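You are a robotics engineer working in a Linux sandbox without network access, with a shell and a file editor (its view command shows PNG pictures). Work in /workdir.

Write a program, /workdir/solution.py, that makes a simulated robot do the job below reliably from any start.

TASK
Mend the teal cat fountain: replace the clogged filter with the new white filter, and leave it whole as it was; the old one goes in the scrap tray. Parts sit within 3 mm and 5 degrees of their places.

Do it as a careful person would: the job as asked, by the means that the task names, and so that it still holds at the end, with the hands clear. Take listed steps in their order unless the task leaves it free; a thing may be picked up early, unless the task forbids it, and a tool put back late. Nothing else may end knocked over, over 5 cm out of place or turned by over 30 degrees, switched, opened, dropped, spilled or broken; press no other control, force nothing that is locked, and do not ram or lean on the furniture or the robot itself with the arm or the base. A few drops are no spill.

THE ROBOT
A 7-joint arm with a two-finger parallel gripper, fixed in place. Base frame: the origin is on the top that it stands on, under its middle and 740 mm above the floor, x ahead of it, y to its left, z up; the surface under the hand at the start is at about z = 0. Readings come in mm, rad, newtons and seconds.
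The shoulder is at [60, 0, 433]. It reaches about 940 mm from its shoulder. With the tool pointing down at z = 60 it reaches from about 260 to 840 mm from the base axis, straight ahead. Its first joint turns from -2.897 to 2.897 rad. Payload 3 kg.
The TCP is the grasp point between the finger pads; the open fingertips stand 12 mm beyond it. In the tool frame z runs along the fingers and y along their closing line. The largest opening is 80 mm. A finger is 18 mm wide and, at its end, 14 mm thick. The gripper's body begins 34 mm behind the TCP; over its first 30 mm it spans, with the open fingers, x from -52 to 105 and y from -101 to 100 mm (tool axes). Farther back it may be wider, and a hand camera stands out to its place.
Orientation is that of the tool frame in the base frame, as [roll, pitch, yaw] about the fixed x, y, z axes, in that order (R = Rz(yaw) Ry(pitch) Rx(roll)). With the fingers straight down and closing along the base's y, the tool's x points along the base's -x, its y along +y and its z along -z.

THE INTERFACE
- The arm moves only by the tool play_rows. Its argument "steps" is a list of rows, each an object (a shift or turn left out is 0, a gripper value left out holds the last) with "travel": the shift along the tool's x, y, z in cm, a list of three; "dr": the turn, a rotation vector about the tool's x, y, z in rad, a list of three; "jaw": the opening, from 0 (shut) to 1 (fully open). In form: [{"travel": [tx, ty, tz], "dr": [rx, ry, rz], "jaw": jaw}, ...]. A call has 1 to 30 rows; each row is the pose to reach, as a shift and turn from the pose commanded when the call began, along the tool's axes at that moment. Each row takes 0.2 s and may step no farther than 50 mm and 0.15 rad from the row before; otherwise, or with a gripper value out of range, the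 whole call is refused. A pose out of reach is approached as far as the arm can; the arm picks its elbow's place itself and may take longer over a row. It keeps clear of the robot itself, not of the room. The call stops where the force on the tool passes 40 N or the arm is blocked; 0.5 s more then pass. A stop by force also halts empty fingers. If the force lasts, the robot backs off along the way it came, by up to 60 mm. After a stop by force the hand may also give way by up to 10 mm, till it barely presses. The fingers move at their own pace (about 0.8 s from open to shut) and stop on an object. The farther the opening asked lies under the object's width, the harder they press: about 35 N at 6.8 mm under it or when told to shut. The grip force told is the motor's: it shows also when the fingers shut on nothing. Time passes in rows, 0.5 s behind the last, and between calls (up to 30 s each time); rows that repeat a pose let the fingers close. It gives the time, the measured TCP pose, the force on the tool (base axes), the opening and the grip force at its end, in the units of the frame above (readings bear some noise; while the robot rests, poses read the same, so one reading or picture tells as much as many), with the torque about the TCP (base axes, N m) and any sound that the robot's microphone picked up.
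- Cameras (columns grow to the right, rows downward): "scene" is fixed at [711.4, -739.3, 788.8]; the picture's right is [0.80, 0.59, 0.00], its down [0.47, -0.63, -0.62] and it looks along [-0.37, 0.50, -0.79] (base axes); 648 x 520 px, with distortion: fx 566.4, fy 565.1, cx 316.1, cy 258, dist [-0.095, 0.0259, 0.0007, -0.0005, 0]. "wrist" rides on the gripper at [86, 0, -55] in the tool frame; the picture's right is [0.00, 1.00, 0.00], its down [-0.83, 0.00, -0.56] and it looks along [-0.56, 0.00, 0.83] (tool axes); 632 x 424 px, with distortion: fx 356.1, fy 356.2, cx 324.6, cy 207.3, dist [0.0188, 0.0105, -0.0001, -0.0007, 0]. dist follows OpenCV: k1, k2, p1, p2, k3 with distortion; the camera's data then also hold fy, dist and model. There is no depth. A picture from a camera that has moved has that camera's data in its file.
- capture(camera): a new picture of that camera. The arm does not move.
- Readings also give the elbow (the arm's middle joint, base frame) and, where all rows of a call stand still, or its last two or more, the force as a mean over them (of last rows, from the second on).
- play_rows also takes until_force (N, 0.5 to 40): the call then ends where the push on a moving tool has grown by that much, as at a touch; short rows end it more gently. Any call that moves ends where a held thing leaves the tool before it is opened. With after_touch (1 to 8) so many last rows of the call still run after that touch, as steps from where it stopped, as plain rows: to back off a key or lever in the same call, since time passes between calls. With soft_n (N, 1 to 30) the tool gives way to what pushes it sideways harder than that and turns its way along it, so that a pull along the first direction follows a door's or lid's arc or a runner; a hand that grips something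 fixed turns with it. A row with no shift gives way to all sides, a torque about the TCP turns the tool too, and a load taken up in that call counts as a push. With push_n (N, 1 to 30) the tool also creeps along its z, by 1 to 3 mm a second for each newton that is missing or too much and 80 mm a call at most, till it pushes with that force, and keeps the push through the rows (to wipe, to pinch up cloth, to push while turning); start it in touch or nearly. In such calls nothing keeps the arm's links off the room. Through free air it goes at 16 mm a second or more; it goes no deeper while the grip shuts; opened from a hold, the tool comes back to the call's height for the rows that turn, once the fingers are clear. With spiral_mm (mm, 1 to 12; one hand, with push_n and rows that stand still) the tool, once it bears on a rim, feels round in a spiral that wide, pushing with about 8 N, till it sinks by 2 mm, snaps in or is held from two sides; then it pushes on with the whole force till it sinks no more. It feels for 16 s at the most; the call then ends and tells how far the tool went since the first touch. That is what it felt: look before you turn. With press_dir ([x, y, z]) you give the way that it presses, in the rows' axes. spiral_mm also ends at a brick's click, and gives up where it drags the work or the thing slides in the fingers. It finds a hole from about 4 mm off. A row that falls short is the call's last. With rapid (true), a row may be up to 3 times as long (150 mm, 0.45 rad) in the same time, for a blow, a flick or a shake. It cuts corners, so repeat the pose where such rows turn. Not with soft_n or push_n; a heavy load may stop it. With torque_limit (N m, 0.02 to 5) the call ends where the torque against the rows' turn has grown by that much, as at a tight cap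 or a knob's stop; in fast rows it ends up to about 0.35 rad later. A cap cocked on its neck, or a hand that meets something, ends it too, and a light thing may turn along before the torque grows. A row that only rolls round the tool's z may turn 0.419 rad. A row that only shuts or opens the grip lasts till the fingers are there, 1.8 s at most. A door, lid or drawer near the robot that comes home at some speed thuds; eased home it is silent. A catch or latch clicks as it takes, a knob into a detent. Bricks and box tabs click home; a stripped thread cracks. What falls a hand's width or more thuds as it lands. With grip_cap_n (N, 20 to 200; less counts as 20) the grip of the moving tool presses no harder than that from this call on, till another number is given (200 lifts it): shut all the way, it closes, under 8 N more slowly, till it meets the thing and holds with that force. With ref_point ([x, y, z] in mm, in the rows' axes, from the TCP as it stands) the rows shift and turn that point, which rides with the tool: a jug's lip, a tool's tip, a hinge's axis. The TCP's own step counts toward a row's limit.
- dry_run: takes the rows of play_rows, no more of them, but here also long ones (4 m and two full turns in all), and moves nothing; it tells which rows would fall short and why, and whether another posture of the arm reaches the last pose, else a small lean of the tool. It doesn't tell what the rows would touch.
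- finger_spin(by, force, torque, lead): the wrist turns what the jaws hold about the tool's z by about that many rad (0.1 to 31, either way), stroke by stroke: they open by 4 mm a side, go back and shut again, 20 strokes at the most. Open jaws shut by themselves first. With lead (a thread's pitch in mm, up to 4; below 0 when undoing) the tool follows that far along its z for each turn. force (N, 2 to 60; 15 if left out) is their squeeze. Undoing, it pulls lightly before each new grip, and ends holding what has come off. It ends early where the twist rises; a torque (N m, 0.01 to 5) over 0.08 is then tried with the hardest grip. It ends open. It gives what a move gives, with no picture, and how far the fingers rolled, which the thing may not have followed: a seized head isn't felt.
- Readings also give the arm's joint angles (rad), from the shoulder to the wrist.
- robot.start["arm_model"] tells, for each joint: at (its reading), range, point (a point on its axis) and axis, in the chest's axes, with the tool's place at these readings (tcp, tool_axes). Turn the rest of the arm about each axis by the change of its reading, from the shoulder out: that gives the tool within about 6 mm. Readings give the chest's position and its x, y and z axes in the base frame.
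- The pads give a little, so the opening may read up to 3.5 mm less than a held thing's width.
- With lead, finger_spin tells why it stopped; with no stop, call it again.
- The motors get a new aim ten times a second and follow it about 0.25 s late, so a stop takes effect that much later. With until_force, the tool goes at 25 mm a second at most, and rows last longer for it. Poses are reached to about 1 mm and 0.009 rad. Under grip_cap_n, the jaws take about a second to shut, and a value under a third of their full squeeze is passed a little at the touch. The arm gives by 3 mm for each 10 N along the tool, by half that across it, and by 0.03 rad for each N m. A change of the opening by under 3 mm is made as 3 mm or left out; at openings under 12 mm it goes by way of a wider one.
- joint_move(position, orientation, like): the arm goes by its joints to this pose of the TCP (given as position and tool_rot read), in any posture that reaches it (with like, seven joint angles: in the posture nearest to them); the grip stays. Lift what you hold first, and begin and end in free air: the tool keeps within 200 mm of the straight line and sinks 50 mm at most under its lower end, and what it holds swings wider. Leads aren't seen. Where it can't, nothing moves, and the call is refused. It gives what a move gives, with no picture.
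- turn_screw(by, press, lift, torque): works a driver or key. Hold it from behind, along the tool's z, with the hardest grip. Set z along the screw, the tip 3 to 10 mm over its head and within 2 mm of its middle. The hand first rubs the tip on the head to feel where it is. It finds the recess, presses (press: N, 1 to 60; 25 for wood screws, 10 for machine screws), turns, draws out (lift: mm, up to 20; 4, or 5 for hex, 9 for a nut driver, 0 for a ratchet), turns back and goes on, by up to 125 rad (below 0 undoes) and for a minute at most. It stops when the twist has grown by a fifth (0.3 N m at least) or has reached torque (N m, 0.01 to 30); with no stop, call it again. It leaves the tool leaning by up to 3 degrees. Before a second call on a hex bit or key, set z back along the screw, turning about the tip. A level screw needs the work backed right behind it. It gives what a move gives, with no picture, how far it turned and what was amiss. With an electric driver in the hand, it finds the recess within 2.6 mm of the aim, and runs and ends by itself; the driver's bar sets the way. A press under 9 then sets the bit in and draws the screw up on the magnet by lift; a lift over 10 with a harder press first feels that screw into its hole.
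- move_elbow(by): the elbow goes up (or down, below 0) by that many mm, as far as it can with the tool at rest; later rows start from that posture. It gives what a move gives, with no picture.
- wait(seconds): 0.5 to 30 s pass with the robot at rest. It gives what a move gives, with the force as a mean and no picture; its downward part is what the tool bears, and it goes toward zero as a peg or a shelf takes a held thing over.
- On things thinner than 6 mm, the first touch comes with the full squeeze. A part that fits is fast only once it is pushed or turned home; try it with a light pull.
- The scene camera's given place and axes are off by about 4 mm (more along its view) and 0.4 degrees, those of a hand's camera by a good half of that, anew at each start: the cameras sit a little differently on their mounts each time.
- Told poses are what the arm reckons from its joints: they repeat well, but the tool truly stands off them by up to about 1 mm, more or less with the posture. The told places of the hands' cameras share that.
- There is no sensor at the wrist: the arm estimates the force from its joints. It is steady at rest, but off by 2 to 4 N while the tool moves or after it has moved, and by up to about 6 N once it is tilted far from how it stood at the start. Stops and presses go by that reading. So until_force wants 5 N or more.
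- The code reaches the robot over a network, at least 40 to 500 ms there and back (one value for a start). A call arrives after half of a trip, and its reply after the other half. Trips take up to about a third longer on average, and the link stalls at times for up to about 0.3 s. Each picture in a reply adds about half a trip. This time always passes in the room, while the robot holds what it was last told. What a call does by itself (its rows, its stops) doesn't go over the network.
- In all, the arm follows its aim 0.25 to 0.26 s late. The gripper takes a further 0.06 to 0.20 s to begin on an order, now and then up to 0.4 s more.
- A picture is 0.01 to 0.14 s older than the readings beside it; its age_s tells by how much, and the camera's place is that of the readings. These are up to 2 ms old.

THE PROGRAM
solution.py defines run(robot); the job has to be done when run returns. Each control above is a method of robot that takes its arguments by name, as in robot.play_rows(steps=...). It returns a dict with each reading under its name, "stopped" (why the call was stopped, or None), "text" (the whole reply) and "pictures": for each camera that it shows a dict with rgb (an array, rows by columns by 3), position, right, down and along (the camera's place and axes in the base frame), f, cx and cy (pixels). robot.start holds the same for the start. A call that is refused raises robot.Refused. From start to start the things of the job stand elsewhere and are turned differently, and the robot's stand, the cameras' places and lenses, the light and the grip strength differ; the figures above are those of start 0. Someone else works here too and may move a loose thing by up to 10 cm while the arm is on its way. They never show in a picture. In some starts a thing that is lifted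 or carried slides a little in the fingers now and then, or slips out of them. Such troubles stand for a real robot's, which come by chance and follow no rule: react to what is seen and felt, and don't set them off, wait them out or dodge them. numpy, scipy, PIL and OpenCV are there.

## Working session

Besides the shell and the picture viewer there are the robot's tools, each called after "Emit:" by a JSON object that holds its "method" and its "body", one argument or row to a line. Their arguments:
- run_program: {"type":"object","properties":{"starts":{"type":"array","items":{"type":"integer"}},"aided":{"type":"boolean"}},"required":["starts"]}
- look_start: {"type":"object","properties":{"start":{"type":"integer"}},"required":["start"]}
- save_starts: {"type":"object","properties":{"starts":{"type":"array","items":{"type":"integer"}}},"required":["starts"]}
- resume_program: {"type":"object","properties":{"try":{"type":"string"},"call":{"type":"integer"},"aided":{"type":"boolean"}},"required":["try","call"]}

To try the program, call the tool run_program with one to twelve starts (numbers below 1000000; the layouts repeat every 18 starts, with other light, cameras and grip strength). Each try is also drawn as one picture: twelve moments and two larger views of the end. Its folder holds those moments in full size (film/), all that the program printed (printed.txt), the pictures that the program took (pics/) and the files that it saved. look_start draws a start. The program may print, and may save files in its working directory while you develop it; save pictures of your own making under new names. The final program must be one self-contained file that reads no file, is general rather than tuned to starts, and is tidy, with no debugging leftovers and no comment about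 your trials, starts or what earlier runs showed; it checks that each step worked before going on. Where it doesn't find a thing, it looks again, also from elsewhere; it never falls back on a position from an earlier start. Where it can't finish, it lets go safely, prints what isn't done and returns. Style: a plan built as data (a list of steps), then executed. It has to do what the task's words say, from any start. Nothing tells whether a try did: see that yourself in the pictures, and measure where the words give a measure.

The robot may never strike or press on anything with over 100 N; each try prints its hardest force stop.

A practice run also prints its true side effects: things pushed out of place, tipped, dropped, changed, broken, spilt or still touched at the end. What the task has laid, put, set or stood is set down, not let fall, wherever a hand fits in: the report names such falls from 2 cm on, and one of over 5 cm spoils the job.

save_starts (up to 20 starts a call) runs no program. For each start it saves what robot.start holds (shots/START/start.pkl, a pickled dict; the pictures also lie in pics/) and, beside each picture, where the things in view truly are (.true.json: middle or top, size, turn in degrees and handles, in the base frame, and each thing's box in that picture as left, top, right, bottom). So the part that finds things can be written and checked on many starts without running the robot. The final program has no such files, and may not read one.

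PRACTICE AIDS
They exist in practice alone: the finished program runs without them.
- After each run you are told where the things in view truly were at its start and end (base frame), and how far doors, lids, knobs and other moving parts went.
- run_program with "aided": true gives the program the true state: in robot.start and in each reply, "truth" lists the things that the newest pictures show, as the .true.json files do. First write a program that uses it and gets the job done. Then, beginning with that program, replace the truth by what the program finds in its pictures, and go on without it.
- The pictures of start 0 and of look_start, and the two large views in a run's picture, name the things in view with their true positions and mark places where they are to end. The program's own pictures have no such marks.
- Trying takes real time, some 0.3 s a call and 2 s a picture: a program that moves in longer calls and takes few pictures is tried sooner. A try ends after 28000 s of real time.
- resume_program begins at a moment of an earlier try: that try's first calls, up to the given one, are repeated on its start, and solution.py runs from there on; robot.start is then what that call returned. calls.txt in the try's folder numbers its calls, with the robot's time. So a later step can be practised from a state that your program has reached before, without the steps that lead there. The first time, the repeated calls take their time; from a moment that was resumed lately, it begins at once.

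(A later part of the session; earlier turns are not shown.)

```bash
cd /workdir && cat src/a_head.py src/b_vision.py
```

```text
"""Replaces the clogged filter of the cat fountain.

The fountain is a loose stack on the basin's post: filter, pump cover, riser pipe, dish, spout.
The upper parts are set aside on free table, the filters are changed and the stack is built up again.
All parts are round, so each is found by fitting its profile to the edges in a picture.
Lengths are in mm, angles in rad, forces in N; places are in the base frame.
"""
from collections import namedtuple
from contextlib import suppress
from functools import cached_property, partial
from itertools import cycle, product

import cv2
import numpy as np
from scipy.spatial.distance import cdist
from scipy.spatial.transform import Rotation

# profile: (radius, height) corners; seat: height of its foot in the whole fountain; guide: the part that it
# goes onto; grips: (height over its foot, opening), first where it stands, then where it has fallen over;
# rests: the tilts in degrees at which it lies still on a level floor; tint: its colour class.
Kind = namedtuple("Kind", "profile seat guide grips rests tint")
RING = [(14.1, 0), (22.1, 0), (23.5, 1.4), (23.5, 30.4), (22.1, 31.8), (14.1, 31.8)]
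RING_GRIPS = [(16, 45.7), (24, 45.7), (8, 45.7)]
KINDS = {
    "basin": Kind([(0, 0), (84.3, 0), (93.6, 62.6), (89.4, 62.6), (79.9, 11.6), (75, 6.5), (32.4, 6.5),
                   (32.4, 9.6), (30, 9.6), (30, 6.5), (12.8, 6.5), (12.8, 37.3), (11.8, 38.7), (4.8, 38.7),
                   (4.8, 59.6), (3.7, 61.8), (0, 61.8)], 0, None, [], [0], "teal"),
    "clogged filter": Kind(RING, 7, "basin", [(30, 45.7), *RING_GRIPS], [0, 90], "brown"),
    "white filter": Kind(RING, 7, "basin", [(28, 45.7), *RING_GRIPS], [0, 90], "pale"),
    "pump cover": Kind([(24.6, 0), (28.6, 0), (28.6, 36.8), (26.6, 38.9), (5.9, 38.9), (5.9, 36), (24.6, 36)],
                       7, "basin", [(29, 56), (20, 56), (29, 56), (9, 56)], [0, 90, 180], "pale"),
    "riser pipe": Kind([(6, 0), (18.1, 0), (18.1, 2.3), (11.4, 2.9), (12.1, 27.5), (7.1, 27.5), (7.1, 60.2),
                        (5.9, 61.5), (3.7, 61.5), (3.7, 22), (6, 22)],
                       46.9, "basin", [(42, 13.3), (19, 23), (42, 13.3)], [0, 101], "pale"),
    "dish": Kind([(7.4, 0), (58, 0), (66.1, 12.4), (64.4, 12.4), (57, 1), (17, 1), (17, 18.3), (16, 19.5),
                  (7.4, 19.5)], 74.8, "riser pipe", [(16, 32.9), (16, 32.9)], [0], "pale"),
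    "spout": Kind([(7.5, 0), (16.1, 0), (16.1, 15.8), (12.9, 20.7), (2.7, 23.8), (2.7, 12), (7.5, 12)],
                  96.9, "riser pipe", [(14, 31), (8, 31), (1, 31), (14, 31)], [0, 90, 178], "yellow"),
}
WHOLE = ("basin", "clogged filter", "pump cover", "riser pipe", "dish", "spout")
SNAPS = ("pump cover", "riser pipe", "spout")
TRAY_SIZE, TRAY_RIM, TRAY_FLOOR = (120, 100), 22, 4
LEAFLET_HALF, LEAFLET_LEAN, LEAFLET_TOP = 210, 153, 265
PLATE_LOW, PLATE_HIGH, POLE = (-220, -160, 0), (135, 225, 100), np.array([-180, 175, 0])
UP = np.array([0.0, 0.0, 1.0])


class Trouble(Exception):
    """A step did not work out and may be tried again."""


# ---------------------------------------------------------------- geometry

def unit(v):
    return v / np.maximum(np.linalg.norm(v, axis=-1, keepdims=True), 1e-9)


def spin(rotvec):
    return Rotation.from_rotvec(rotvec).as_matrix()


def wrap(angle):
    return (angle + np.pi) % (2 * np.pi) - np.pi


def bearing(point):
    return np.arctan2(point[1], point[0])


def at_height(point, z):
    return np.array([point[0], point[1], z], float)


def ring(radius, z, count):
    turn = 2 * np.pi * np.arange(count) / count
    return np.stack([radius * np.cos(turn), radius * np.sin(turn), np.full(count, float(z))], 1)


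def disc(radius, step):
    """Level offsets on a square grid, out to the radius."""
    line = step * np.arange(-int(radius / step), int(radius / step) + 1)
    points = np.stack([*np.meshgrid(line, line), np.zeros((len(line),) * 2)], -1).reshape(-1, 3)
    return points[np.linalg.norm(points, axis=1) <= radius]


def peaks(points, scores, apart, count):
    """Indices of the best scores whose points lie well apart."""
    scores, best = scores.astype(float), []
    while len(best) < count and len(scores) and scores.max() > 0:
        best.append(int(scores.argmax()))
        scores[np.linalg.norm(points - points[best[-1]], axis=1) < apart] = 0
    return best


class Body:
    """A round part, placed by the middle of its foot and the direction of its axis."""

    def __init__(self, name, foot, axis=UP):
        self.name, self.kind = name, KINDS[name]
        self.profile = np.array(self.kind.profile, float)
        self.radius, self.height = self.profile.max(0)
        self.foot, self.axis = np.array(foot, float), unit(np.array(axis, float))

    @property
    def middle(self):
        return self.point(self.height / 2)

    @property
    def tilt(self):
        return np.arccos(np.clip(self.axis[2], -1, 1))

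    @property
    def bottom(self):
        """The height of its lowest point."""
        return self.foot[2] + (self.profile @ [-np.sin(self.tilt), self.axis[2]]).min()

    @cached_property
    def frame(self):
        side = np.eye(3)[np.argmin(np.abs(self.axis))]
        first = unit(side - self.axis * (side @ self.axis))
        return np.stack([first, np.cross(self.axis, first), self.axis], 1)

    @cached_property
    def cloud(self):
        """Points all over its surface."""
        rings = []
        for here, there in zip(self.profile, np.roll(self.profile, -1, 0)):
            for r, z in np.linspace(here, there, 1 + int(np.linalg.norm(there - here) / 10), endpoint=False):
                rings.append(ring(r, z, max(8, int(r * 0.7))))
        return self.foot + np.concatenate(rings) @ self.frame.T

    def point(self, height):
        return self.foot + height * self.axis

    def moved(self, shift=np.zeros(3), turn=np.eye(3), pivot=np.zeros(3)):
        return Body(self.name, pivot + turn @ (self.foot - pivot) + shift, turn @ self.axis)

    def flipped(self):
        return Body(self.name, self.point(self.height), -self.axis)

    def toward(self, direction):
        """A ring is the same from both ends: this gives it with its axis nearer to the direction."""
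        return self.flipped() if self.kind.profile is RING and self.axis @ direction < 0 else self

    def hides(self, points, eye):
        """Which of the points this body hides from the eye."""
        p, d = (points - self.foot) @ self.frame, (eye - points) @ self.frame
        (r0, z0), (r1, z1) = self.profile.T[:, :, None], np.roll(self.profile, -1, 0).T[:, :, None]
        flat = z1 == z0
        slope = (r1 - r0) / np.where(flat, 1, z1 - z0)
        rp, rd = r0 + slope * (p[:, 2] - z0), slope * d[:, 2]
        a = d[:, 0] ** 2 + d[:, 1] ** 2 - rd ** 2
        b = p[:, 0] * d[:, 0] + p[:, 1] * d[:, 1] - rp * rd
        c = p[:, 0] ** 2 + p[:, 1] ** 2 - rp ** 2
        with np.errstate(all="ignore"):
            t = (z0 - p[:, 2]) / d[:, 2]
            r = np.hypot(p[:, 0] + t * d[:, 0], p[:, 1] + t * d[:, 1])
            hit = flat & (t > 0) & (t < 1) & ((r - r0) * (r - r1) <= 0)
            root = np.sqrt(b * b - a * c)
            for t in ((-b - root) / a, (-b + root) / a):
                z = p[:, 2] + t * d[:, 2]
                hit |= ~flat & (t > 0) & (t < 1) & ((z - z0) * (z - z1) <= 0)
        return hit.any(0)

    def edges(self, view, others=(), spacing=4.0):
        """Unhidden points of its creases and outlines, with their normals in the picture."""
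        eye = (view.origin - self.foot) @ self.frame
        step = spacing * np.linalg.norm(eye) / view.focal[0]
        ahead = np.roll(self.profile, -1, 0)
        along = unit(ahead - self.profile)
        out = np.stack([along[:, 1], -along[:, 0]], 1)
        corner = unit(out + np.roll(out, 1, 0))
        rows = []
        for i, (r, z) in enumerate(self.profile):
            if r > 0:
                count = int(np.clip(2 * np.pi * r / step, 6, 160))
                turn = bearing(eye) + 2 * np.pi * (np.arange(count) + 0.5) / count
                rows.append(np.broadcast_arrays(turn, r, z, *corner[i], 1.0, 0.0, 0.0))
            count = int(np.linalg.norm(ahead[i] - self.profile[i]) / step)
            if out[i, 0] > 0.05 and count:
                cosine = (r - out[i, 1] * (eye[2] - z) / out[i, 0]) / max(np.hypot(*eye[:2]), 1e-6)
                side = np.linspace(self.profile[i], ahead[i], 2 * count + 1)[1::2].T
                for sign in (-1, 1) if abs(cosine) < 1 else ():
                    turn = bearing(eye) + sign * np.arccos(cosine)
                    rows.append(np.broadcast_arrays(turn, *side, *out[i], 0.0, *along[i]))
        turn, r, z, out_r, out_z, around, run_r, run_z = np.concatenate(rows, 1)[:, :, None]
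        radial = np.hstack([np.cos(turn), np.sin(turn), 0 * turn]) @ self.frame.T
        points = self.foot + radial * r + self.axis * z
        lifted = points + 0.15 * (radial * out_r + self.axis * out_z)
        tangent = np.cross(self.axis, radial) * around + radial * run_r + self.axis * run_z
        keep = np.arange(len(points))
        for body in (self, *others):
            keep = keep[~body.hides(lifted[keep], view.origin)]
        return points[keep], view.normals(points[keep], tangent[keep])


def resting(name, near, floor, tilts):
    """The part on a level floor in every direction, at each of the tilts."""
    bodies = [Body(name, np.zeros(3), axis) for tilt in np.radians(tilts)
              for axis in ring(np.sin(tilt), np.cos(tilt), max(1, int(30 * np.sin(tilt))))]
    return [body.moved(at_height(near - body.middle, floor - body.bottom)) for body in bodies]


def leaflet_points(place, along, up):
    """Points of the leaflet's leaning sheet; place is (x, y, yaw) of the middle of its lower edge."""
    along, up = np.broadcast_arrays(along, up)
    local = np.stack([along * LEAFLET_HALF, up * LEAFLET_LEAN, np.maximum(up, 0) * LEAFLET_TOP], -1)
    return local.reshape(-1, 3) @ spin(UP * place[2]).T + at_height(place, 0)


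# ---------------------------------------------------------------- vision

class View:
    """One picture with its camera model, its colour classes and its edge strengths."""

    BINS = 12

    def __init__(self, picture, mount=np.zeros(6)):
        self.rgb = np.ascontiguousarray(picture["rgb"], np.uint8)
        self.size = np.array(self.rgb.shape[1::-1])
        self.focal = np.array([picture["f"], picture.get("fy", picture["f"])], float)
        self.centre = np.array([picture["cx"], picture["cy"]], float)
        self.dist = np.array(picture.get("dist", np.zeros(5)), float)
        self.told_origin = np.array(picture["position"], float)
        axes = np.array([picture["right"], picture["down"], picture["along"]], float).T
        self.told_axes = Rotation.from_matrix(axes).as_matrix()
        self.remount(mount)
        tone = cv2.GaussianBlur(np.sqrt(self.rgb.astype(np.float32) + 8), (0, 0), 0.7)
        self.gx, self.gy = cv2.Sobel(tone, -1, 1, 0) / 8, cv2.Sobel(tone, -1, 0, 1) / 8
        self.grain = max(0.03, float(np.median(np.linalg.norm(self.gx, axis=2))))
        self.covered = np.zeros(self.rgb.shape[:2], np.uint8)

    def remount(self, mount):
        """Corrects the told camera pose by a shift and a turn, both in the camera's axes."""
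        self.origin = self.told_origin + self.told_axes @ mount[:3]
        self.axes = self.told_axes @ spin(mount[3:])

    def project(self, points):
        q = (points - self.origin) @ self.axes
        depth = np.maximum(q[..., 2], 1.0)
        x, y = np.clip(q[..., 0] / depth, -1.3, 1.3), np.clip(q[..., 1] / depth, -1.3, 1.3)
        k1, k2, p1, p2, k3 = self.dist
        r2 = x * x + y * y
        k = 1 + r2 * (k1 + r2 * (k2 + r2 * k3))
        bent = np.stack([x * k + 2 * p1 * x * y + p2 * (r2 + 2 * x * x),
                         y * k + p1 * (r2 + 2 * y * y) + 2 * p2 * x * y], -1)
        return bent * self.focal + self.centre

    def normals(self, points, tangents):
        run = unit(self.project(points + 0.1 * tangents) - self.project(points))
        return np.stack([run[:, 1], -run[:, 0]], 1)

    def pixel_size(self, point):
        return np.linalg.norm(point - self.origin) / self.focal[0]

    def cover(self, points):
        """Leaves the convex hull of these points out of all searches."""
        cv2.fillConvexPoly(self.covered, cv2.convexHull(np.rint(self.project(points)).astype(np.int32)), 1)

    def pick(self, image, uv):
        px = np.clip(np.rint(uv), 0, self.size - 1).astype(np.int32)
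        return image[px[..., 1], px[..., 0]]

    def shows(self, uv):
        return np.all((uv >= 3) & (uv <= self.size - 4), axis=-1) & (self.pick(self.covered, uv) == 0)

    def tinted(self, tint, points):
        """Which of the points are in view and of that colour class."""
        uv = self.project(points)
        return self.shows(uv) & self.pick(self.tints[tint], uv)

    @cached_property
    def tints(self):
        colour = cv2.GaussianBlur(self.rgb.astype(np.float32), (0, 0), 1.0) + 4
        light = colour.sum(2)
        r, g, b = np.moveaxis(colour, 2, 0) / light
        tints = {"table": (b - g > 0.025) & (r - g > -0.12 * (b - g)) & (r - b < 0.03) & (light > 45),
                 "teal": (g - r > 0.04) & (b - r > 0.04),
                 "red": (r - g > 0.24) & (r - b > 0.24) & (np.abs(g - b) < 0.35 * (r - g)),
                 "yellow": (g - b > 0.15) & (r - g > -0.01),
                 "brown": (g - b > 0.03) & (r - b > 0.03)}
        tints["pale"] = np.ptp([r, g, b], axis=0) < 0.09
        tints["paper"] = ~tints["table"] & (light > 200)
        return tints

    def strength(self, gx, gy, nx, ny):
        """The gradient across an edge of this normal, and how clear that edge is from 0 to 1."""
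        across = np.sqrt(np.einsum("...c,...c", *[gx * nx + gy * ny] * 2))
        along = np.sqrt(np.einsum("...c,...c", *[gy * nx - gx * ny] * 2))
        clear = np.maximum(across - 1.5 * along - self.grain, 0)
        return across, clear / (clear + 2.5 * self.grain)

    @cached_property
    def edge_maps(self):
        """Edge clearness for each direction, widened by a pixel, less that of mere clutter."""
        maps = []
        for angle in np.pi * np.arange(self.BINS, dtype=np.float32) / self.BINS:
            wide = cv2.dilate(self.strength(self.gx, self.gy, np.cos(angle), np.sin(angle))[1], np.ones((3, 3)))
            maps.append(wide - 0.6 * cv2.blur(wide, (15, 15)))
        return np.array(maps)

    def scan(self, points, normals, shifts):
        """How well the edge points meet the picture's edges under each shift."""
        uv = self.project(points + shifts[:, None])
        shown = self.shows(uv)
        px = np.clip(np.rint(uv), 0, self.size - 1).astype(np.int32)
        bins = np.rint(np.arctan2(normals[:, 1], normals[:, 0]) * self.BINS / np.pi).astype(int) % self.BINS
        found = self.edge_maps[bins, px[..., 1], px[..., 0]] * shown
        return found.sum(1) / np.maximum(shown.sum(1), max(12, 0.5 * len(points)))

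    def match(self, uv, normals, sigma):
        """For each point, the offset to the picture's edge near it, the trust in it and its clearness."""
        reach = np.ceil(2.5 * sigma + 1)
        offsets = np.arange(-reach, reach + 0.1, 0.5)
        probes = (uv[:, None] + offsets[:, None] * normals[:, None]).astype(np.float32)
        gx, gy = (cv2.remap(g, probes, None, cv2.INTER_LINEAR) for g in (self.gx, self.gy))
        across, clear = self.strength(gx, gy, *normals.T[:, :, None, None])
        left, mid, right = across[:, :-2], across[:, 1:-1], across[:, 2:]
        peak = (mid > left) & (mid >= right) & self.shows(uv)[:, None]
        where = offsets[1:-1] + 0.25 * peak * (left - right) / np.where(peak, left - 2 * mid + right, -1)
        weight = peak * clear[:, 1:-1] * np.exp(-0.5 * (where / sigma) ** 2)
        total = weight.sum(1)
        offset = (weight * where).sum(1) / np.maximum(total, 1e-9)
        return offset, total / (total + 0.25) / (1 + (offset / sigma) ** 2), weight.max(1)

    def slopes(self, points, normals):
        """Pixels across the edge for each mm that a point moves along the base's axes."""
        uv = self.project(points)
        return np.stack([((self.project(points + 0.01 * e) - uv) * normals).sum(1) / 0.01 for e in np.eye(3)], 1)


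Fit = namedtuple("Fit", "bodies score")


def outline(view, bodies, others=(), spacing=4.0):
    """The edge points and normals of a group of bodies."""
    found = [b.edges(view, [o for o in (*bodies, *others) if o is not b], spacing) for b in bodies]
    return tuple(np.concatenate(column) for column in zip(*found))


def agreement(view, bodies, others=()):
    """From 0 to 1, how clearly the picture shows these bodies just there."""
    points, normals = outline(view, bodies, others)
    uv = view.project(points)
    shown = view.shows(uv).sum()
    if shown < 12:
        return 0.0
    return float(view.match(uv, normals, 1.0)[2].sum() / max(shown, 0.4 * len(points)))


def refine(view, bodies, others, spread, frame=np.eye(3)):
    """Moves a group onto the picture's edges; spread is the expected shift and turn along the frame's axes."""
    stiffness, done = 1 / np.array(spread, float) ** 2, np.zeros(6)
    for sigma in (2.0, 1.4, 1.0, 0.8):
        points, normals = outline(view, bodies, others)
        if len(points) < 12:
            break
        for _ in range(2):
            pivot = bodies[0].middle
            offset, trust, _ = view.match(view.project(points), normals, sigma)
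            slope = view.slopes(points, normals)
            jac = np.hstack([slope @ frame, np.cross(points - pivot, slope) @ frame])
            step = np.linalg.solve(jac.T @ (jac * trust[:, None]) + np.diag(stiffness),
                                   jac.T @ (trust * offset) - stiffness * done)
            done += step
            shift, turn = frame @ step[:3], spin(frame @ step[3:])
            points = pivot + (points - pivot) @ turn.T + shift
            bodies = [b.moved(shift, turn, pivot) for b in bodies]
    return Fit(bodies, agreement(view, bodies, others))


STANDING = (5, 5, 0.3, 1e-4, 1e-4, 1e-4)
TUMBLED = (5, 5, 4, 0.1, 0.1, 0.1)


def colouring(view, body, others):
    """From 0 to 1, how much of the body is in plain view and has its own colour."""
    probes = 0.85 * body.cloud + 0.15 * body.middle
    plain = probes[view.shows(view.project(probes))]
    for other in others:
        plain = plain[~other.hides(plain, view.origin)]
    return view.tinted(body.kind.tint, plain).sum() / max(len(plain), 0.8 * len(probes))


def best_of(fits, count):
    return sorted(fits, key=lambda fit: -fit.score)[:count]


def sweep(view, bodies, others, radius, count):
    """Rough fits of a group, shifted on its level by up to the radius."""
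    first = bodies[0]
    pixel = view.pixel_size(first.middle)
    tile = max(12.0, 0.07 * pixel * view.focal[0])
    probes = first.cloud[::9] + disc(1.5 * tile, tile / 2)[:, None]
    shifts, scores = [], []
    for centre in disc(radius + 0.7 * tile, 2 * tile):
        if view.tinted(first.kind.tint, probes + centre).mean(1).max() < (0.3 if len(bodies) == 1 else 0.03):
            continue
        near = disc(1.45 * tile, 2.2 * view.pixel_size(first.middle + centre))
        near = near[(np.abs(near).max(1) <= tile + pixel) & (np.linalg.norm(near + centre, axis=1) <= radius)]
        points, normals = outline(view, [b.moved(centre) for b in bodies], others, max(3.0, first.radius / pixel / 7))
        if len(near) and len(points):
            share = view.tinted(first.kind.tint, first.cloud[::9] + (near + centre)[:, None]).mean(1)
            weight = np.minimum(2 * share, 1) * min(len(points) / 30, 1) if len(bodies) == 1 else 1
            shifts.append(near + centre)
            scores.append(weight * view.scan(points, normals, near))
    if not shifts:
        return []
    shifts, scores = np.concatenate(shifts), np.concatenate(scores)
    return [Fit([b.moved(shifts[i]) for b in bodies], scores[i])
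            for i in peaks(shifts, scores, max(4 * pixel, radius / 15), count)]


def search(view, groups, others, radius, count=3, spread=STANDING):
    """The best fits of any of the groups within the radius of where it is thought to be, best first."""
    rough = best_of([fit for group in groups for fit in sweep(view, group, others, radius, min(count, 4))], count)
    return best_of([refine(view, fit.bodies, others, spread) for fit in rough], count)


def fit_held(view, part, pose):
    """The best fit of a part that may have slid or turned between the pads of the tool at this pose."""
    steady = refine(view, [part], [], (2, 0.5, 0.4, 0.003, 0.003, 0.003), pose.axes)
    slides = np.array(list(product(np.arange(-10, 10, 0.7), [0], np.arange(-6, 26, 1.0)))) @ pose.axes.T
    rough = []
    for turn in np.arange(-0.5, 0.51, 0.05):
        turned = part.moved(turn=spin(turn * pose.axes[:, 1]), pivot=pose.position)
        scores = view.scan(*outline(view, [turned], (), 8.0), slides)
        rough.append(Fit([turned.moved(slides[scores.argmax()])], scores.max()))
    slid, = best_of([refine(view, fit.bodies, [], (4, 0.5, 4, 0.01, 0.1, 0.01), pose.axes)
                     for fit in best_of(rough, 5)], 1)
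    return slid if slid.score > steady.score + 0.06 else steady


def calibrate(views, bodies, depth):
    """The hand camera's error of mounting, from pictures of one standing group with the hand turned.

    Starts from the camera lying that much deeper along its view. Gives the agreement, the error and the group.
    """
    stiffness = 1 / np.array([3, 3, 5, 0.005, 0.005, 0.005, 10, 10]) ** 2
    known = depth * np.eye(8)[2]
    lhs, rhs = np.diag(stiffness), np.zeros(8)
    for view in views:
        view.remount(known[:6])
        for fit in search(view, [bodies], [], 20, 4)[:1]:
            jac = np.hstack([-view.told_axes, np.zeros((3, 3)), np.eye(3)[:, :2]])
            lhs, rhs = lhs + 10 * jac.T @ jac, rhs + 10 * jac.T @ (fit.bodies[0].foot - bodies[0].foot)
    known += np.linalg.solve(lhs, rhs)
    for sigma in (2, 2, 1.5, 1, 1, 0.8, 0.8):
        lhs, rhs = np.diag(stiffness), -stiffness * known
        group = [b.moved(at_height(known[6:], 0)) for b in bodies]
        for view in views:
            view.remount(known[:6])
            points, normals = outline(view, group)
            offset, trust, _ = view.match(view.project(points), normals, sigma)
            slope = view.slopes(points, normals)
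            jac = np.hstack([-slope @ view.told_axes, -np.cross(points - view.origin, slope) @ view.axes,
                             slope[:, :2]])
            lhs, rhs = lhs + jac.T @ (jac * trust[:, None]), rhs + jac.T @ (trust * offset)
        known += np.linalg.solve(lhs, rhs)
    return min(agreement(view, group) for view in views), known[:6], group


class Plan:
    """A grid on a level plane, for pictures laid out as seen from above."""

    def __init__(self, centre, half, cell, z=0.0):
        line = np.arange(-half, half + cell / 2, cell)
        x, y = np.meshgrid(centre[0] + line, centre[1] + line)
        self.cell, self.points = cell, np.stack([x, y, np.full_like(x, z)], -1)

    def of(self, tint, views):
        return np.any([view.tinted(tint, self.points) for view in views], axis=0)


def best_place(plan, image, template):
    """Where on the plan the image answers best to the template, and how well."""
    score = cv2.filter2D(image.astype(np.float32), -1, template.astype(np.float32), borderType=cv2.BORDER_CONSTANT)
    spot = np.unravel_index(score.argmax(), score.shape)
    return plan.points[spot][:2], score[spot]


def find_tray(view, near, half):
    """The tray's (x, y, yaw), as a red patch of its size, or None."""
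    levels = [Plan(near, half, 3.0, z) for z in (TRAY_FLOOR, TRAY_RIM)]
    red = np.array([plan.of("red", [view]) for plan in levels])
    shown = np.array([view.shows(view.project(plan.points)) for plan in levels])
    sides = 1.0 * red.all(0) - (shown & ~red).any(0)
    patch = Plan((0, 0), 93, 3.0).points
    best, most = None, 1.1
    for yaw in np.radians(np.arange(0, 180, 4)):
        beyond = (np.abs(patch @ spin(UP * yaw)[:, :2]) - np.array(TRAY_SIZE) / 2).max(-1)
        inside, outside = beyond < 0, (beyond >= 0) & (beyond < 12)
        spot, score = best_place(levels[0], sides, inside / inside.sum() - outside / outside.sum())
        if score > most:
            best, most = np.array([*spot, yaw]), score
    return best


def find_leaflet(views):
    """The leaflet's (x, y, yaw), as a sheet that rises from the table along an edge of its width, or None."""
    plan = Plan((0, 0), 1100, 8.0)
    table = plan.of("table", views)
    sides = table.astype(np.float32) - (plan.of("paper", views) & ~table)
    patch = Plan((0, 0), 272, plan.cell).points
    places, scores = [], []
    for yaw in np.radians(np.arange(0, 360, 3)):
        along, behind = np.moveaxis(patch @ spin(UP * yaw)[:, :2], -1, 0)
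        along, back, front = np.abs(along), np.abs(behind - 16) < 12, np.abs(behind + 16) < 12
        zones = ((front & (along < 260), 0.35), (back & (along < 200), -0.35), (back & (np.abs(along - 245) < 22), 0.3))
        spot, score = best_place(plan, sides, sum(share * zone / zone.sum() for zone, share in zones))
        places.append([*spot, yaw])
        scores.append(score)
    places, best, most = np.array(places), None, 0.12
    line = np.linspace(0.03, 0.97, 24)
    along = np.concatenate([2 * line - 1, 2 * line - 1, 0 * line - 1, 0 * line + 1])
    up = np.concatenate([0 * line, 0 * line + 1, line, line])
    level = np.arange(len(up)) < 2 * len(line)
    shifts = disc(36, 3)
    for i in peaks(places * [1, 1, 300], np.array(scores), 100, 5):
        for turn in np.radians(np.arange(-3, 3.1, 1)):
            place = places[i] + [0, 0, turn]
            points = leaflet_points(place, along, up)
            tangents = unit(leaflet_points(place, along + 0.01 * level, up + 0.01 * ~level) - points)
            score = scores[i] * np.max([v.scan(points, v.normals(points, tangents), shifts) for v in views], axis=0)
            if score.max() > most:
                best, most = place + shifts[score.argmax()], score.max()
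    return best
```

```bash
cd /workdir && cat src/c_arm.py src/d_bench.py
```

```text
# ---------------------------------------------------------------- arm

Pose = namedtuple("Pose", "position axes")
FULL_OPEN = 80.0


def pointing(yaw, lean=0.0):
    """Tool axes with the fingers down and the camera looking along yaw, the fingers leaned that way."""
    c, s = np.cos(yaw), np.sin(yaw)
    return np.array([[-c, -s, 0], [-s, c, 0], [0, 0, -1]]) @ spin([0, -lean, 0])


def heading(axes):
    return np.arctan2(-axes[0, 1], axes[1, 1])


def rotvec(matrix):
    return Rotation.from_matrix(matrix).as_rotvec()


def shifted(pose, by):
    return Pose(pose.position + by, pose.axes)


def backed(pose, by):
    return shifted(pose, -by * pose.axes[:, 2])


def between(start, end, share):
    return Pose(start.position + share * (end.position - start.position),
                spin(share * rotvec(end.axes @ start.axes.T)) @ start.axes)


def eased(length, turn):
    """Shares of a move, one for each row, slow at both ends; the last is repeated."""
    count = int(np.ceil(1.5 * max(length / 42, turn / 0.135, 0.1)))
    shares = np.append(np.arange(1, count + 1) / count, 1)
    return shares ** 2 * (3 - 2 * shares)


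def span(start, end):
    return np.linalg.norm(end.position - start.position), np.linalg.norm(rotvec(end.axes @ start.axes.T))


def line(start, end):
    return [between(start, end, share) for share in eased(*span(start, end))]


def stepped(poses, length, turn):
    """The poses after the first, with more put in so that no step is longer than length and turn."""
    steps = []
    for here, there in zip(poses, poses[1:]):
        count = int(np.ceil(max(*np.divide(span(here, there), (length, turn)), 0.1)))
        steps += [between(here, there, (k + 1) / count) for k in range(count)]
    return steps


def finger_boxes(opening):
    """Boxes round the fingers, as lowest and highest corners in the tool frame."""
    boxes = np.array([[[-9.5, -0.5, 2], [9.5, 17, 12]], [[-9.5, -0.5, -8], [9.5, 20.5, 2]],
                      [[-10.5, 5, -15], [10.5, 23.5, -6]], [[-10.5, 9, -38], [10.5, 27, -15]]]) + [0, opening / 2, 0]
    return np.concatenate([boxes, np.sort(boxes * [1, -1, 1], axis=1)])


def hand_boxes(opening):
    """Boxes round the gripper's body, its camera, its neck and its fingers."""
    return np.concatenate([[[[-49, -101, -150], [49, 101, -35]], [[49, -50, -150], [96, 50, -47]],
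                            [[96, -50, -150], [106, 50, -58]], [[-70, -70, -220], [70, 70, -150]]],
                           finger_boxes(opening)])


def lowest(boxes, pose):
    """The height of the lowest corner of boxes that ride with the tool."""
    return pose.position[2] + (boxes * pose.axes[2]).min(1).sum(1).min()


def corners(box, pose):
    return pose.position + np.array(list(product(*box.T))) @ pose.axes.T


class Arm:
    """Moves the tool, and keeps count of the commanded pose that the rows start from."""

    FLANGE, WRIST_OFFSET, NEAREST, FARTHEST, GIRTH = 207, 88, 205, 708, 80
    UPPER_ARM, FOREARM, FOREARM_SKEW, ROLLS = 326.6, 392.8, 0.21, (-3.4, 1.85)

    def __init__(self, robot):
        self.robot, self.reading = robot, robot.start
        chest = np.array(self.reading["chest axes"]).T
        self.shoulder = self.reading["chest position"] + chest @ self.reading["arm_model"]["point"][1]
        self.aim, self.heard = self.pose, ""

    def call(self, control, **arguments):
        try:
            self.reading = control(**arguments)
        except self.robot.Refused as refusal:
            raise Trouble(f"a move was refused ({refusal})") from refusal
        self.heard += str(self.reading.get("heard", ""))

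    @property
    def pose(self):
        return Pose(np.array(self.reading["position"], float),
                    Rotation.from_euler("xyz", self.reading["tool_rot"]).as_matrix())

    @property
    def width(self):
        return self.reading["width"]

    @property
    def load(self):
        """The downward force on the tool."""
        return -self.reading["ft_force"][2]

    @property
    def twisted(self):
        """Whether the elbow has swung far to the side."""
        return abs(self.reading["joint angles"][2]) > 0.9

    @property
    def hooked(self):
        """Whether the forearm passes behind the pole of the robot's stand."""
        elbow = np.array(self.reading["elbow"])
        return self.pose.position[1] > POLE[1] and np.cross(self.pose.position - elbow, POLE - elbow)[2] < 0

    def polar(self, point):
        offset = point[:2] - self.shoulder[:2]
        return np.linalg.norm(offset), bearing(offset)

    def roll(self, pose):
        """The last joint's angle at this pose, with the arm in an upright plane."""
        middle = np.mean(self.ROLLS)
        return middle + wrap(self.polar(pose.position)[1] - heading(pose.axes) - middle)

    def wrist(self, pose):
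        """The middle of the wrist at this pose, and the direction of its crosswise joint."""
        along = pose.axes[:, 2]
        flange = pose.position - self.FLANGE * along
        left = np.cross(UP, flange - self.shoulder)
        side = unit(left - along * (left @ along))
        return flange - self.WRIST_OFFSET * np.cross(along, side), side

    def reaches(self, pose):
        """Whether the pose is in easy reach, with room left in the joints of the wrist."""
        outward, sideways, down = pose.axes[:, 2] @ spin(UP * self.polar(pose.position)[1])
        offset = self.wrist(pose)[0] - self.shoulder
        distance = np.linalg.norm(offset)
        if not self.NEAREST < distance < self.FARTHEST:
            return False
        inner = np.arccos((self.FOREARM ** 2 + distance ** 2 - self.UPPER_ARM ** 2) / (2 * self.FOREARM * distance))
        bend = np.pi - np.arccos(offset[2] / distance) - inner - self.FOREARM_SKEW - np.arctan2(outward, -down)
        return bend > -0.4 and abs(sideways) < 0.62 and self.ROLLS[0] < self.roll(pose) < self.ROLLS[1]

    def spaced(self, pose):
        """The pose, moved outward if the wrist would come too near the shoulder."""
        offset = self.wrist(pose)[0] - self.shoulder
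        lack = np.sqrt(max(self.NEAREST ** 2 - offset[2] ** 2, 0)) - np.linalg.norm(offset[:2])
        return shifted(pose, max(lack, 0) * unit(at_height(offset, 0)))

    def gap(self, pose, boxes, points):
        """The least distance from the points to the forearm, the wrist and boxes that ride with the tool."""
        local = ((points - pose.position) @ pose.axes).astype(np.float32)[:, None]
        outside = np.maximum(np.maximum(boxes[:, 0] - local, local - boxes[:, 1]), 0)
        wrist, side = self.wrist(pose)
        back = unit(self.shoulder + 100 * UP - wrist)
        links = [wrist + a * side + b * back for a, b in product((-75, 75), (0, 110))]
        links += [wrist + 220 * back, backed(pose, self.FLANGE + 20).position]
        return min(np.sqrt(np.einsum("pbc,pbc->pb", outside, outside).min(initial=np.inf)),
                   cdist(links, points).min(initial=np.inf) - self.GIRTH)

    def round_pose(self, distance, direction, height, roll=0.0, tilt=np.zeros(3)):
        """The pose at that distance and direction from the shoulder; the tilt turns with the direction."""
        turn = spin(UP * direction)
        return Pose(at_height(self.shoulder + distance * turn[:, 0], height), turn @ spin(tilt) @ pointing(-roll))

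    def arc(self, start, end):
        """A move round the shoulder that keeps the last joint within its range."""
        def terms(pose):
            distance, direction = self.polar(pose.position)
            tilt = rotvec(pose.axes @ pointing(heading(pose.axes)).T) @ spin(UP * direction)
            return np.array([distance, direction, pose.position[2], self.roll(pose), *tilt])

        first, change = terms(start), terms(end) - terms(start)
        length = np.linalg.norm(change[:3] * [1, first[0] + max(change[0], 0), 1])
        shares = eased(length, abs(change[1] - change[3]) + np.linalg.norm(change[4:]))
        return [self.round_pose(*now[:4], now[4:]) for now in first + shares[:, None] * change]

    def route(self, goal, height):
        """Up to the height, round to above the goal and down to it."""
        first, last = (Pose(at_height(pose.position, height), pose.axes) for pose in (self.aim, goal))
        up = line(self.aim, first) if height > self.aim.position[2] + 1 else []
        down = line(last, goal) if height > goal.position[2] + 1 else []
        return up + self.arc(first, last) + down

    def follow(self, poses, opening=None, **options):
        """Plays the poses as rows and tells whether the last was reached."""
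        poses = stepped([self.aim, *poses], 48, 0.145)
        for first in range(0, len(poses), 22):
            batch, start = poses[first:first + 22], self.aim
            rows = [{"travel": ((pose.position - start.position) @ start.axes / 10).tolist(),
                     "dr": rotvec(start.axes.T @ pose.axes).tolist()} for pose in batch]
            if opening is not None:
                rows[0]["jaw"] = float(np.clip(opening / FULL_OPEN, 0, 1))
            self.call(self.robot.play_rows, steps=rows, **options)
            stop, (missed, turned) = self.reading["stopped"] or "", span(batch[-1], self.pose)
            if "row's line" in stop and "until_force" in options:
                way = unit(batch[-1].position - [start, *batch][-2].position)
                self.aim = shifted(batch[-1], way * ((self.pose.position - batch[-1].position) @ way))
                return False
            if stop or missed > 4 or turned > 0.04:
                self.aim = self.pose
                return False
            self.aim = between(batch[-1], self.pose, 0.2)
        return True

    def feel(self, start, goal, pace, opening=None, force=6.0):
        """Goes to the start and on toward the goal by so many mm a row, till it touches something."""
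        self.follow(stepped([self.aim, start, goal], pace, 0.03), opening, until_force=force)

    def press(self, force):
        """Pushes straight down from a touch with about that force, and eases off."""
        self.follow([shifted(self.aim, -UP * depth) for depth in (*np.arange(1.5, 22, 1.5), 0)], until_force=force)

    def work_in(self, force):
        """Feels round for the way in, then pushes along the fingers with that force."""
        self.call(self.robot.play_rows, steps=[{}], push_n=force, spiral_mm=3)
        self.aim = self.pose

    def untwist(self):
        """Brings the arm's links into an upright plane; the tool ends where it is."""
        like = [self.polar(self.aim.position)[1], 0.2, 0, 2.3, 0, 0.8, self.roll(self.aim)]
        self.call(self.robot.joint_move, position=self.reading["position"], orientation=self.reading["tool_rot"],
                  like=[float(angle) for angle in like])
        self.aim = self.pose

    def grip(self, opening):
        self.follow([self.aim] * 2, opening)

    def look(self, camera, mount):
        return View(self.robot.capture(camera=camera)["pictures"][camera], mount)


# ---------------------------------------------------------------- what stands where

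class Bench:
    """What has been seen of the table and the things on it."""

    def __init__(self, shoulder):
        self.fountain, self.loose, self.lost = [], {}, {}
        self.vacant = {name: [] for name in KINDS}
        self.tray = self.leaflet = None
        self.plan = Plan(shoulder, 900, 6.0)
        self.bare = np.zeros(self.plan.points.shape[:2], bool)

    @property
    def bodies(self):
        return [*self.fountain, *self.loose.values()]

    @property
    def top(self):
        """The height of the fountain as it stands now."""
        return max(body.point(body.height)[2] for body in self.fountain)

    def body(self, name):
        return next((body for body in self.bodies if body.name == name), None)

    def mounted(self, name):
        return any(body.name == name for body in self.fountain)

    def remove(self, name):
        self.fountain = [body for body in self.fountain if body.name != name]
        self.loose.pop(name, None)

    def lose(self, body):
        """Forgets how the part lies, but not where to begin looking for it."""
        self.remove(body.name)
        self.lost[body.name] = body.middle

    def put(self, body):
        """Notes a loose part; one that all but stands on the table is taken to do so."""
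        if body.axis[2] < -0.3:
            body = body.toward(UP)
        if body.tilt < 0.1 and abs(body.foot[2]) < 3:
            body = Body(body.name, at_height(body.middle, 0))
        self.loose[body.name] = body

    def seat(self, name):
        """The part as it would sit in the fountain."""
        return Body(name, at_height(self.body(KINDS[name].guide).foot, KINDS[name].seat))

    def in_tray(self, point):
        offset = (point - at_height(self.tray, 0)) @ spin(UP * self.tray[2])
        return bool(np.all(np.abs(offset[:2]) < np.array(TRAY_SIZE) / 2))

    def take_in(self, view):
        """Leaves the leaflet out of the view, and notes the bare table in it."""
        if self.leaflet is not None:
            view.cover(leaflet_points(self.leaflet, np.array([[-1], [1]]), np.array([0, 1])))
        self.bare |= self.plan.of("table", [view])
        return view

    def clouds(self):
        """Points on each of the things that the hand has to keep clear of."""
        clouds = [body.cloud for body in self.bodies]
        clouds.append(frame_points(PLATE_LOW, PLATE_HIGH))
        if self.tray is not None:
            half = np.array([*TRAY_SIZE, 0]) / 2
            rim = frame_points(-half, half + UP * TRAY_RIM)
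            clouds.append(rim @ spin(UP * self.tray[2]).T + at_height(self.tray, 0))
        if self.leaflet is not None:
            clouds.append(leaflet_points(self.leaflet, np.linspace(-1, 1, 29)[:, None], np.linspace(0, 1, 21)))
            wall = leaflet_points(self.leaflet, np.linspace(-1.3, 1.3, 21), 1.35)
            clouds.append(np.concatenate([wall * [1, 1, 0] + UP * z for z in range(0, 600, 30)]))
        return clouds

    def room(self):
        """For each cell of the plan, how far the bare table reaches around it."""
        bare = cv2.morphologyEx(self.bare.astype(np.uint8), cv2.MORPH_CLOSE, np.ones((3, 3), np.uint8))
        for cloud in self.clouds():
            cells = np.rint((cloud[:, :2] - self.plan.points[0, 0, :2]) / self.plan.cell).astype(np.int32)
            cv2.fillConvexPoly(bare, cv2.convexHull(cells), 0)
        return self.plan.cell * cv2.distanceTransform(bare, cv2.DIST_L2, 5)

    def block(self, point, radius):
        self.bare &= np.linalg.norm(self.plan.points - at_height(point, 0), axis=2) > radius


def frame_points(low, high):
    """Points round the upper edge of a box."""
    turn = np.array([[low[0], low[1]], [high[0], low[1]], [high[0], high[1]], [low[0], high[1]]])
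    edge = np.linspace(turn, np.roll(turn, 1, 0), 20).reshape(-1, 2)
    return np.column_stack([edge, np.full(len(edge), high[2])])
```

```bash
cd /workdir && sed -n 1,300p src/e_job.py
```

```text
# ---------------------------------------------------------------- the job

HOVER = 50      # a part is looked at from this far before the grip
OVER = 25       # a held part passes this far over other things
SPARE = 24      # the fingers stand this much wider than the part that they come for
SEEN = 0.33     # the least agreement that counts as seeing a part
CLEAR = 0.43    # the same where it is not known just where the part is
SURE = 0.55     # an agreement that ends the search for a better one
ASKEW = 0.06    # a part that is tilted more than this in the fingers is set down and taken anew
LEANS = np.arange(0, np.pi, 0.1)
TURNS = sorted(np.radians(range(-180, 180, 15)), key=abs)


def ways_to_take(body):
    """Cost, yaws, lean and grips of each way; the hand leans so as to turn a fallen part toward upright."""
    tilt, footward = body.tilt, bearing(-body.axis)
    grips = body.kind.grips[:1] if tilt < 0.5 else body.kind.grips[1:]
    if np.sin(tilt) < 0.12:
        return [(0, None, 0.7 * (tilt > 1), grips)]
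    ways = [(0, [footward], np.clip(tilt - 1.1, min(tilt, 0.4), 0.7), grips),
            (30, [footward + np.pi], -np.clip(tilt - 0.7, min(tilt, 0.4), 1.0), grips)]
    if np.sin(tilt) > 0.95:
        ways.append((200, [footward + np.pi / 2, footward - np.pi / 2], 0, [(body.height / 2, body.height - 1)]))
    return ways


def squared(part):
    """A part in the tool frame as the closing pads leave it: midway between them, and square to them."""
    axis = unit(part.axis * ([0, 1, 0] if abs(part.axis[1]) > 0.7 else [1, 0, 1]))
    return Body(part.name, part.middle * [1, 0, 1] - axis * part.height / 2, axis).toward([0.2, 0, -1])


class Job:
    """The steps of the plan, and the looking and handling that they are made of."""

    def __init__(self, robot):
        self.arm = Arm(robot)
        self.bench = Bench(self.arm.shoulder)
        self.mount = np.zeros(6)
        self.yaw = heading(self.arm.aim.axes)
        self.held, self.hold_width = None, None
        self.turned, self.hunts = dict.fromkeys(KINDS, 0.0), cycle(range(3))
        self.first_views = [View(robot.start["pictures"][camera]) for camera in ("scene", "wrist")]

    # -------- moving

    def crowding(self, pose, boxes, clouds):
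        """A cost for how near the arm comes to things at this pose; infinite where it would touch."""
        if lowest(boxes, pose) < 0:
            return np.inf
        gaps = [self.arm.gap(pose, boxes, cloud) for cloud in clouds]
        return np.inf if min(gaps) < 1 else sum(max(0, 30 - gap) ** 2 for gap in gaps)

    def best_pose(self, name, place, opening, leans, yaws=None):
        """Of the poses place(yaw, lean), the least leaned and least crowded in reach: its cost, yaw and lean.

        The yaw that brings the named part back turned as it was at first is liked best.
        """
        boxes, clouds = hand_boxes(opening), self.bench.clouds()
        liked = -self.turned[name] if self.held else self.yaw + self.turned[name]
        best = (np.inf, None, None)
        for size in leans:
            for yaw, lean in product(yaws or liked + np.array(TURNS), {size, -size}):
                cost = 120 * abs(wrap(yaw - liked))
                if cost < best[0] and self.arm.reaches(place(yaw, lean)):
                    best = min(best, (cost + self.crowding(place(yaw, lean), boxes, clouds), yaw, lean),
                               key=lambda option: option[0])
            if best[0] < np.inf:
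                break
        return best

    def move(self, poses, opening=None):
        poses = [self.arm.spaced(pose) for pose in poses]
        arrived = self.arm.follow(poses, opening)
        if not arrived and not self.arm.reading["stopped"] and span(self.arm.pose, poses[-1])[0] < 20:
            arrived = self.arm.follow(line(self.arm.aim, poses[-1]))
        self.check_grip()
        if not arrived:
            raise Trouble(f"the arm did not get there ({self.arm.reading['stopped'] or 'out of reach'})")

    def rise(self, by):
        self.move(line(self.arm.aim, shifted(self.arm.aim, UP * by)))

    def travel(self, goal, opening=None):
        """Goes to the pose, as low as it can while well clear of everything."""
        boxes, points = hand_boxes(opening or self.arm.width), np.concatenate(self.bench.clouds())
        if self.held:
            boxes = np.concatenate([boxes, [[self.held.cloud.min(0), self.held.cloud.max(0) + 8 * UP]]])
        for height in np.arange(max(self.arm.aim.position[2], goal.position[2]), 420, 10):
            route = [self.arm.spaced(pose) for pose in self.arm.route(goal, height)]
            if all(min(self.arm.gap(pose, boxes, points), lowest(boxes, pose)) > 15
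                   for pose in route if pose.position[2] > height - 1):
                break
        self.move(route, opening)

    def overlook(self, point, height, turn=0.0):
        """A pose in easy reach from which the hand camera looks down on the point."""
        distance, direction = self.arm.polar(point)
        return self.arm.round_pose(np.clip(distance, 345, 700), direction, height, -turn)

    def straighten(self):
        """Brings the arm out from behind its stand's pole, or its elbow back from the side."""
        if self.arm.hooked:
            for place in ((450, 3.1, 450), (140, 3.1, 700), (140, 1.3, 700), (400, 1.3, 400)):
                self.move(self.arm.route(self.arm.round_pose(*place), max(place[2], self.arm.aim.position[2])))
        elif self.arm.twisted:
            self.travel(self.overlook(self.arm.aim.position, 340))
            with suppress(Trouble):
                self.arm.untwist()

    # -------- looking

    def carried(self):
        """The held part where it is now."""
        pose = self.arm.pose
        return self.held.moved(pose.position, pose.axes)

    def glance(self, camera="wrist"):
        view = self.arm.look(camera, self.mount * (camera == "wrist"))
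        for box in finger_boxes(self.arm.width):
            view.cover(corners(box, self.arm.pose))
        return self.bench.take_in(view)

    def besides(self, *names):
        """The known bodies that may hide those named."""
        return [body for body in self.bench.bodies if body.name not in names] + ([self.carried()] if self.held else [])

    def spot_fountain(self, view, near, radius):
        group = [body.moved(at_height(near - self.bench.fountain[0].foot, 0)) for body in self.bench.fountain]
        others = self.besides(*[body.name for body in group])
        fits = search(view, [group], others, 20)
        if not fits or fits[0].score < SURE:
            fits = best_of(fits + search(view, [group], others, radius), 1)
        if not fits or fits[0].score < SEEN:
            return False
        self.bench.fountain = [old.moved(at_height(new.foot - old.foot, 0))
                               for old, new in zip(self.bench.fountain, fits[0].bodies)]
        return True

    def spot_tray(self, view, near, radius):
        tray = find_tray(view, near, radius + 80)
        if tray is not None:
            self.bench.tray = tray
        return tray is not None

    def fit_part(self, view, guesses, radius, count, spread):
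        """The fits of a part that have its colour, best first; weak ones where it was not found are left out."""
        others = self.besides(guesses[0].name)
        fits = search(view, [[guess] for guess in guesses], others, radius, count, spread)
        vacant = self.bench.vacant[guesses[0].name]
        return [fit for fit in fits if fit.score > SEEN and colouring(view, fit.bodies[0], others) > 0.4
                and all(np.linalg.norm(fit.bodies[0].middle - point) > 15 or fit.score > SURE for point in vacant)]

    def spot_standing(self, name, view, near, radius):
        for fit in self.fit_part(view, [Body(name, at_height(near, 0))], radius, 5, STANDING)[:1]:
            if fit.score > SURE and colouring(view, fit.bodies[0], self.besides(name)) > 0.7:
                self.bench.put(fit.bodies[0])
                return True
        return False

    def spot_fallen(self, name, view, near, radius):
        """Looks for the part at rest on the table, then anyhow on or in the fountain."""
        seat, rests = self.bench.seat(name).foot, KINDS[name].rests
        stages = [(resting(name, near, 0, rests), radius)]
        if np.linalg.norm((seat - near)[:2]) < 250:
            floors = [floor for floor in (6.5, 26, 46, 60, 76, 94) if floor < self.bench.top]
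            stages += [([Body(name, seat + UP * z) for z in range(0, 40, 4)], 6)]
            stages += [(resting(name, seat, floor, rests), 90) for floor in floors]
            stages += [(resting(name, seat, floor, range(12, 170, 13)), 90) for floor in floors]
        fits = []
        for count, (guesses, reach) in enumerate(stages):
            fits = best_of(fits + self.fit_part(view, guesses, reach, 10, TUMBLED), 1)
            if fits and fits[0].score > SURE and count:
                break
        if fits and fits[0].score > CLEAR:
            self.bench.put(fits[0].bodies[0])
            return True
        return False

    def hunt(self, what, spot, near):
        """Looks for a thing from three sides of the place, then all over the table, till spot finds it."""
        places = [(near, 230, turn) for turn in np.roll((0, 1.3, -1.3), next(self.hunts))]
        for distance, turn in ((350, 0), (350, -0.7), (620, -0.5), (620, 0), (620, 0.5), (350, 0.7)):
            point = at_height(self.arm.shoulder, 0) + spin(UP * (self.arm.polar(near)[1] + turn))[:, 0] * distance
            if self.bench.bare[np.linalg.norm(self.bench.plan.points - point, axis=2) < 100].mean() > 0.4:
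                places.append((point, 330, 0))
        for count, (point, height, turn) in enumerate(places):
            self.travel(self.overlook(point, height, turn), None if self.held else FULL_OPEN)
            if spot(self.glance(), point, 1.2 * height) or (count % 3 == 2 and spot(self.glance("scene"), near, 600)):
                return
        raise Trouble(f"the {what} was not found")

    def find_fountain(self, view):
        """Finds the fountain anew and tells whether it still stands where it was."""
        before = self.bench.fountain[0].foot
        if self.spot_fountain(view, before, 130):
            return np.linalg.norm(self.bench.fountain[0].foot - before) < 15
        self.hunt("fountain", self.spot_fountain, before)
        return False

    def find_part(self, name, view):
        """Finds the part anew and tells whether it still lies as it did."""
        if self.bench.mounted(name):
            return self.find_fountain(view)
        before = self.bench.body(name)
        standing = not before.tilt and not before.foot[2]
        fits = self.fit_part(view, [before, before.flipped()], 20, 6, STANDING if standing else TUMBLED)
        if fits and fits[0].score > CLEAR:
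            self.bench.put(fits[0].bodies[0].toward(before.axis))
        else:
            self.bench.lose(before)
            if not self.spot_fallen(name, view, before.middle, 130):
                self.bench.vacant[name].append(before.middle)
                self.hunt(name, partial(self.spot_fallen, name), before.middle)
                return False
        after = self.bench.body(name)
        return after.axis @ before.axis > 0.99 and np.linalg.norm(after.middle - before.middle) < 20

    def measure(self, body, view, radius=6):
        """The part's own fit near where it should be, free to tilt a little, or None."""
        fits = search(view, [[body]], self.besides(body.name), radius, 3, (4, 4, 3, 0.05, 0.05, 0.05))
        return fits[0].bodies[0] if fits and fits[0].score > SEEN else None

    def measure_held(self, view):
        """Notes how the part lies in the fingers now."""
        pose = self.arm.pose
        fit = fit_held(view, self.carried(), pose)
        if fit.score > SEEN:
            self.held = fit.bodies[0].moved(-pose.position).moved(turn=pose.axes.T)

    # -------- handling

    def check_grip(self):
        stop = self.arm.reading["stopped"] or ""
        if self.held and (self.arm.width < self.hold_width - 5 or "left the tool" in stop):
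            part, self.held = self.carried(), None
            self.turned[part.name] = 0.0
            self.bench.lose(part)
            raise Trouble(f"the {part.name} slipped out of the fingers")

    def plan_grip(self, body):
        """How to take the part: a function from the part to the tool's pose, its width there, and the opening."""
        def place(part, yaw, lean, height, back, slant):
            return backed(Pose(part.point(height), pointing(yaw, slant + lean)), back)

        options = [(cost + 100 * lean + 8 * rank - body.point(height)[2] + 10 * back + 3 * (SPARE - spare),
                    yaws, lean, partial(place, height=height, back=back, slant=slant), width, spare)
                   for cost, yaws, slant, grips in ways_to_take(body) for rank, (height, width) in enumerate(grips)
                   for lean, back, spare in product(LEANS[:10], (0, 3, 6, 9), (SPARE, 12, 6))]
        for _, yaws, lean, pose_for, width, spare in sorted(options, key=lambda option: option[0]):
            opening = min(width + spare, FULL_OPEN)
            _, yaw, lean = self.best_pose(body.name, partial(pose_for, body), opening, [lean], yaws)
            if yaw is not None:
                return partial(pose_for, yaw=yaw, lean=lean), width, opening
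        if not self.bench.mounted(body.name):
            self.bench.lose(body)
        raise Trouble(f"the hand cannot get at the {body.name}")

    def approach(self, name):
        """Brings the open fingers round the part; gives the part as seen just before, and its width there."""
        self.straighten()
        if self.bench.body(name) is None:
            self.hunt(name, partial(self.spot_fallen, name), self.bench.lost[name])
        for _ in range(5):
            pose_for, width, opening = self.plan_grip(self.bench.body(name))
            self.travel(backed(pose_for(self.bench.body(name)), HOVER), opening)
            view = self.glance()
            if self.find_part(name, view):
                if self.crowding(pose_for(self.bench.body(name)), hand_boxes(opening), self.bench.clouds()) < np.inf:
                    break
        else:
            raise Trouble(f"the {name} does not stay put")
        body = self.bench.body(name)
        if self.bench.mounted(name):
            body = self.measure(body, view) or body
        pose = pose_for(body)
        for force in (6, 9):
            self.arm.feel(backed(pose, min(HOVER - 4, span(self.arm.aim, pose)[0])), pose, 4.8, opening, force)
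            if span(self.arm.pose, pose)[0] < 3:
                return body, width
        self.move(line(self.arm.aim, backed(pose, HOVER)))
        raise Trouble(f"the fingers met something on their way to the {name}")

    def pick(self, name):
        """Grips the part as it lies, by degrees so as not to jolt it, and draws it off its seat."""
        body, width = self.approach(name)
        self.arm.heard = ""
        for opening in (width + 3, width - 2, 0):
            self.arm.grip(opening)
        if abs(self.arm.width - width) > 4:
            self.let_go(width + SPARE)
            raise Trouble(f"the fingers missed the {name}")
        pose = self.arm.pose
        self.held, self.hold_width = squared(body.moved(-pose.position).moved(turn=pose.axes.T)), self.arm.width
        self.turned[name] -= heading(pose.axes)
        self.bench.remove(name)
        if not self.draw_off():
            self.let_go(width + SPARE)
```

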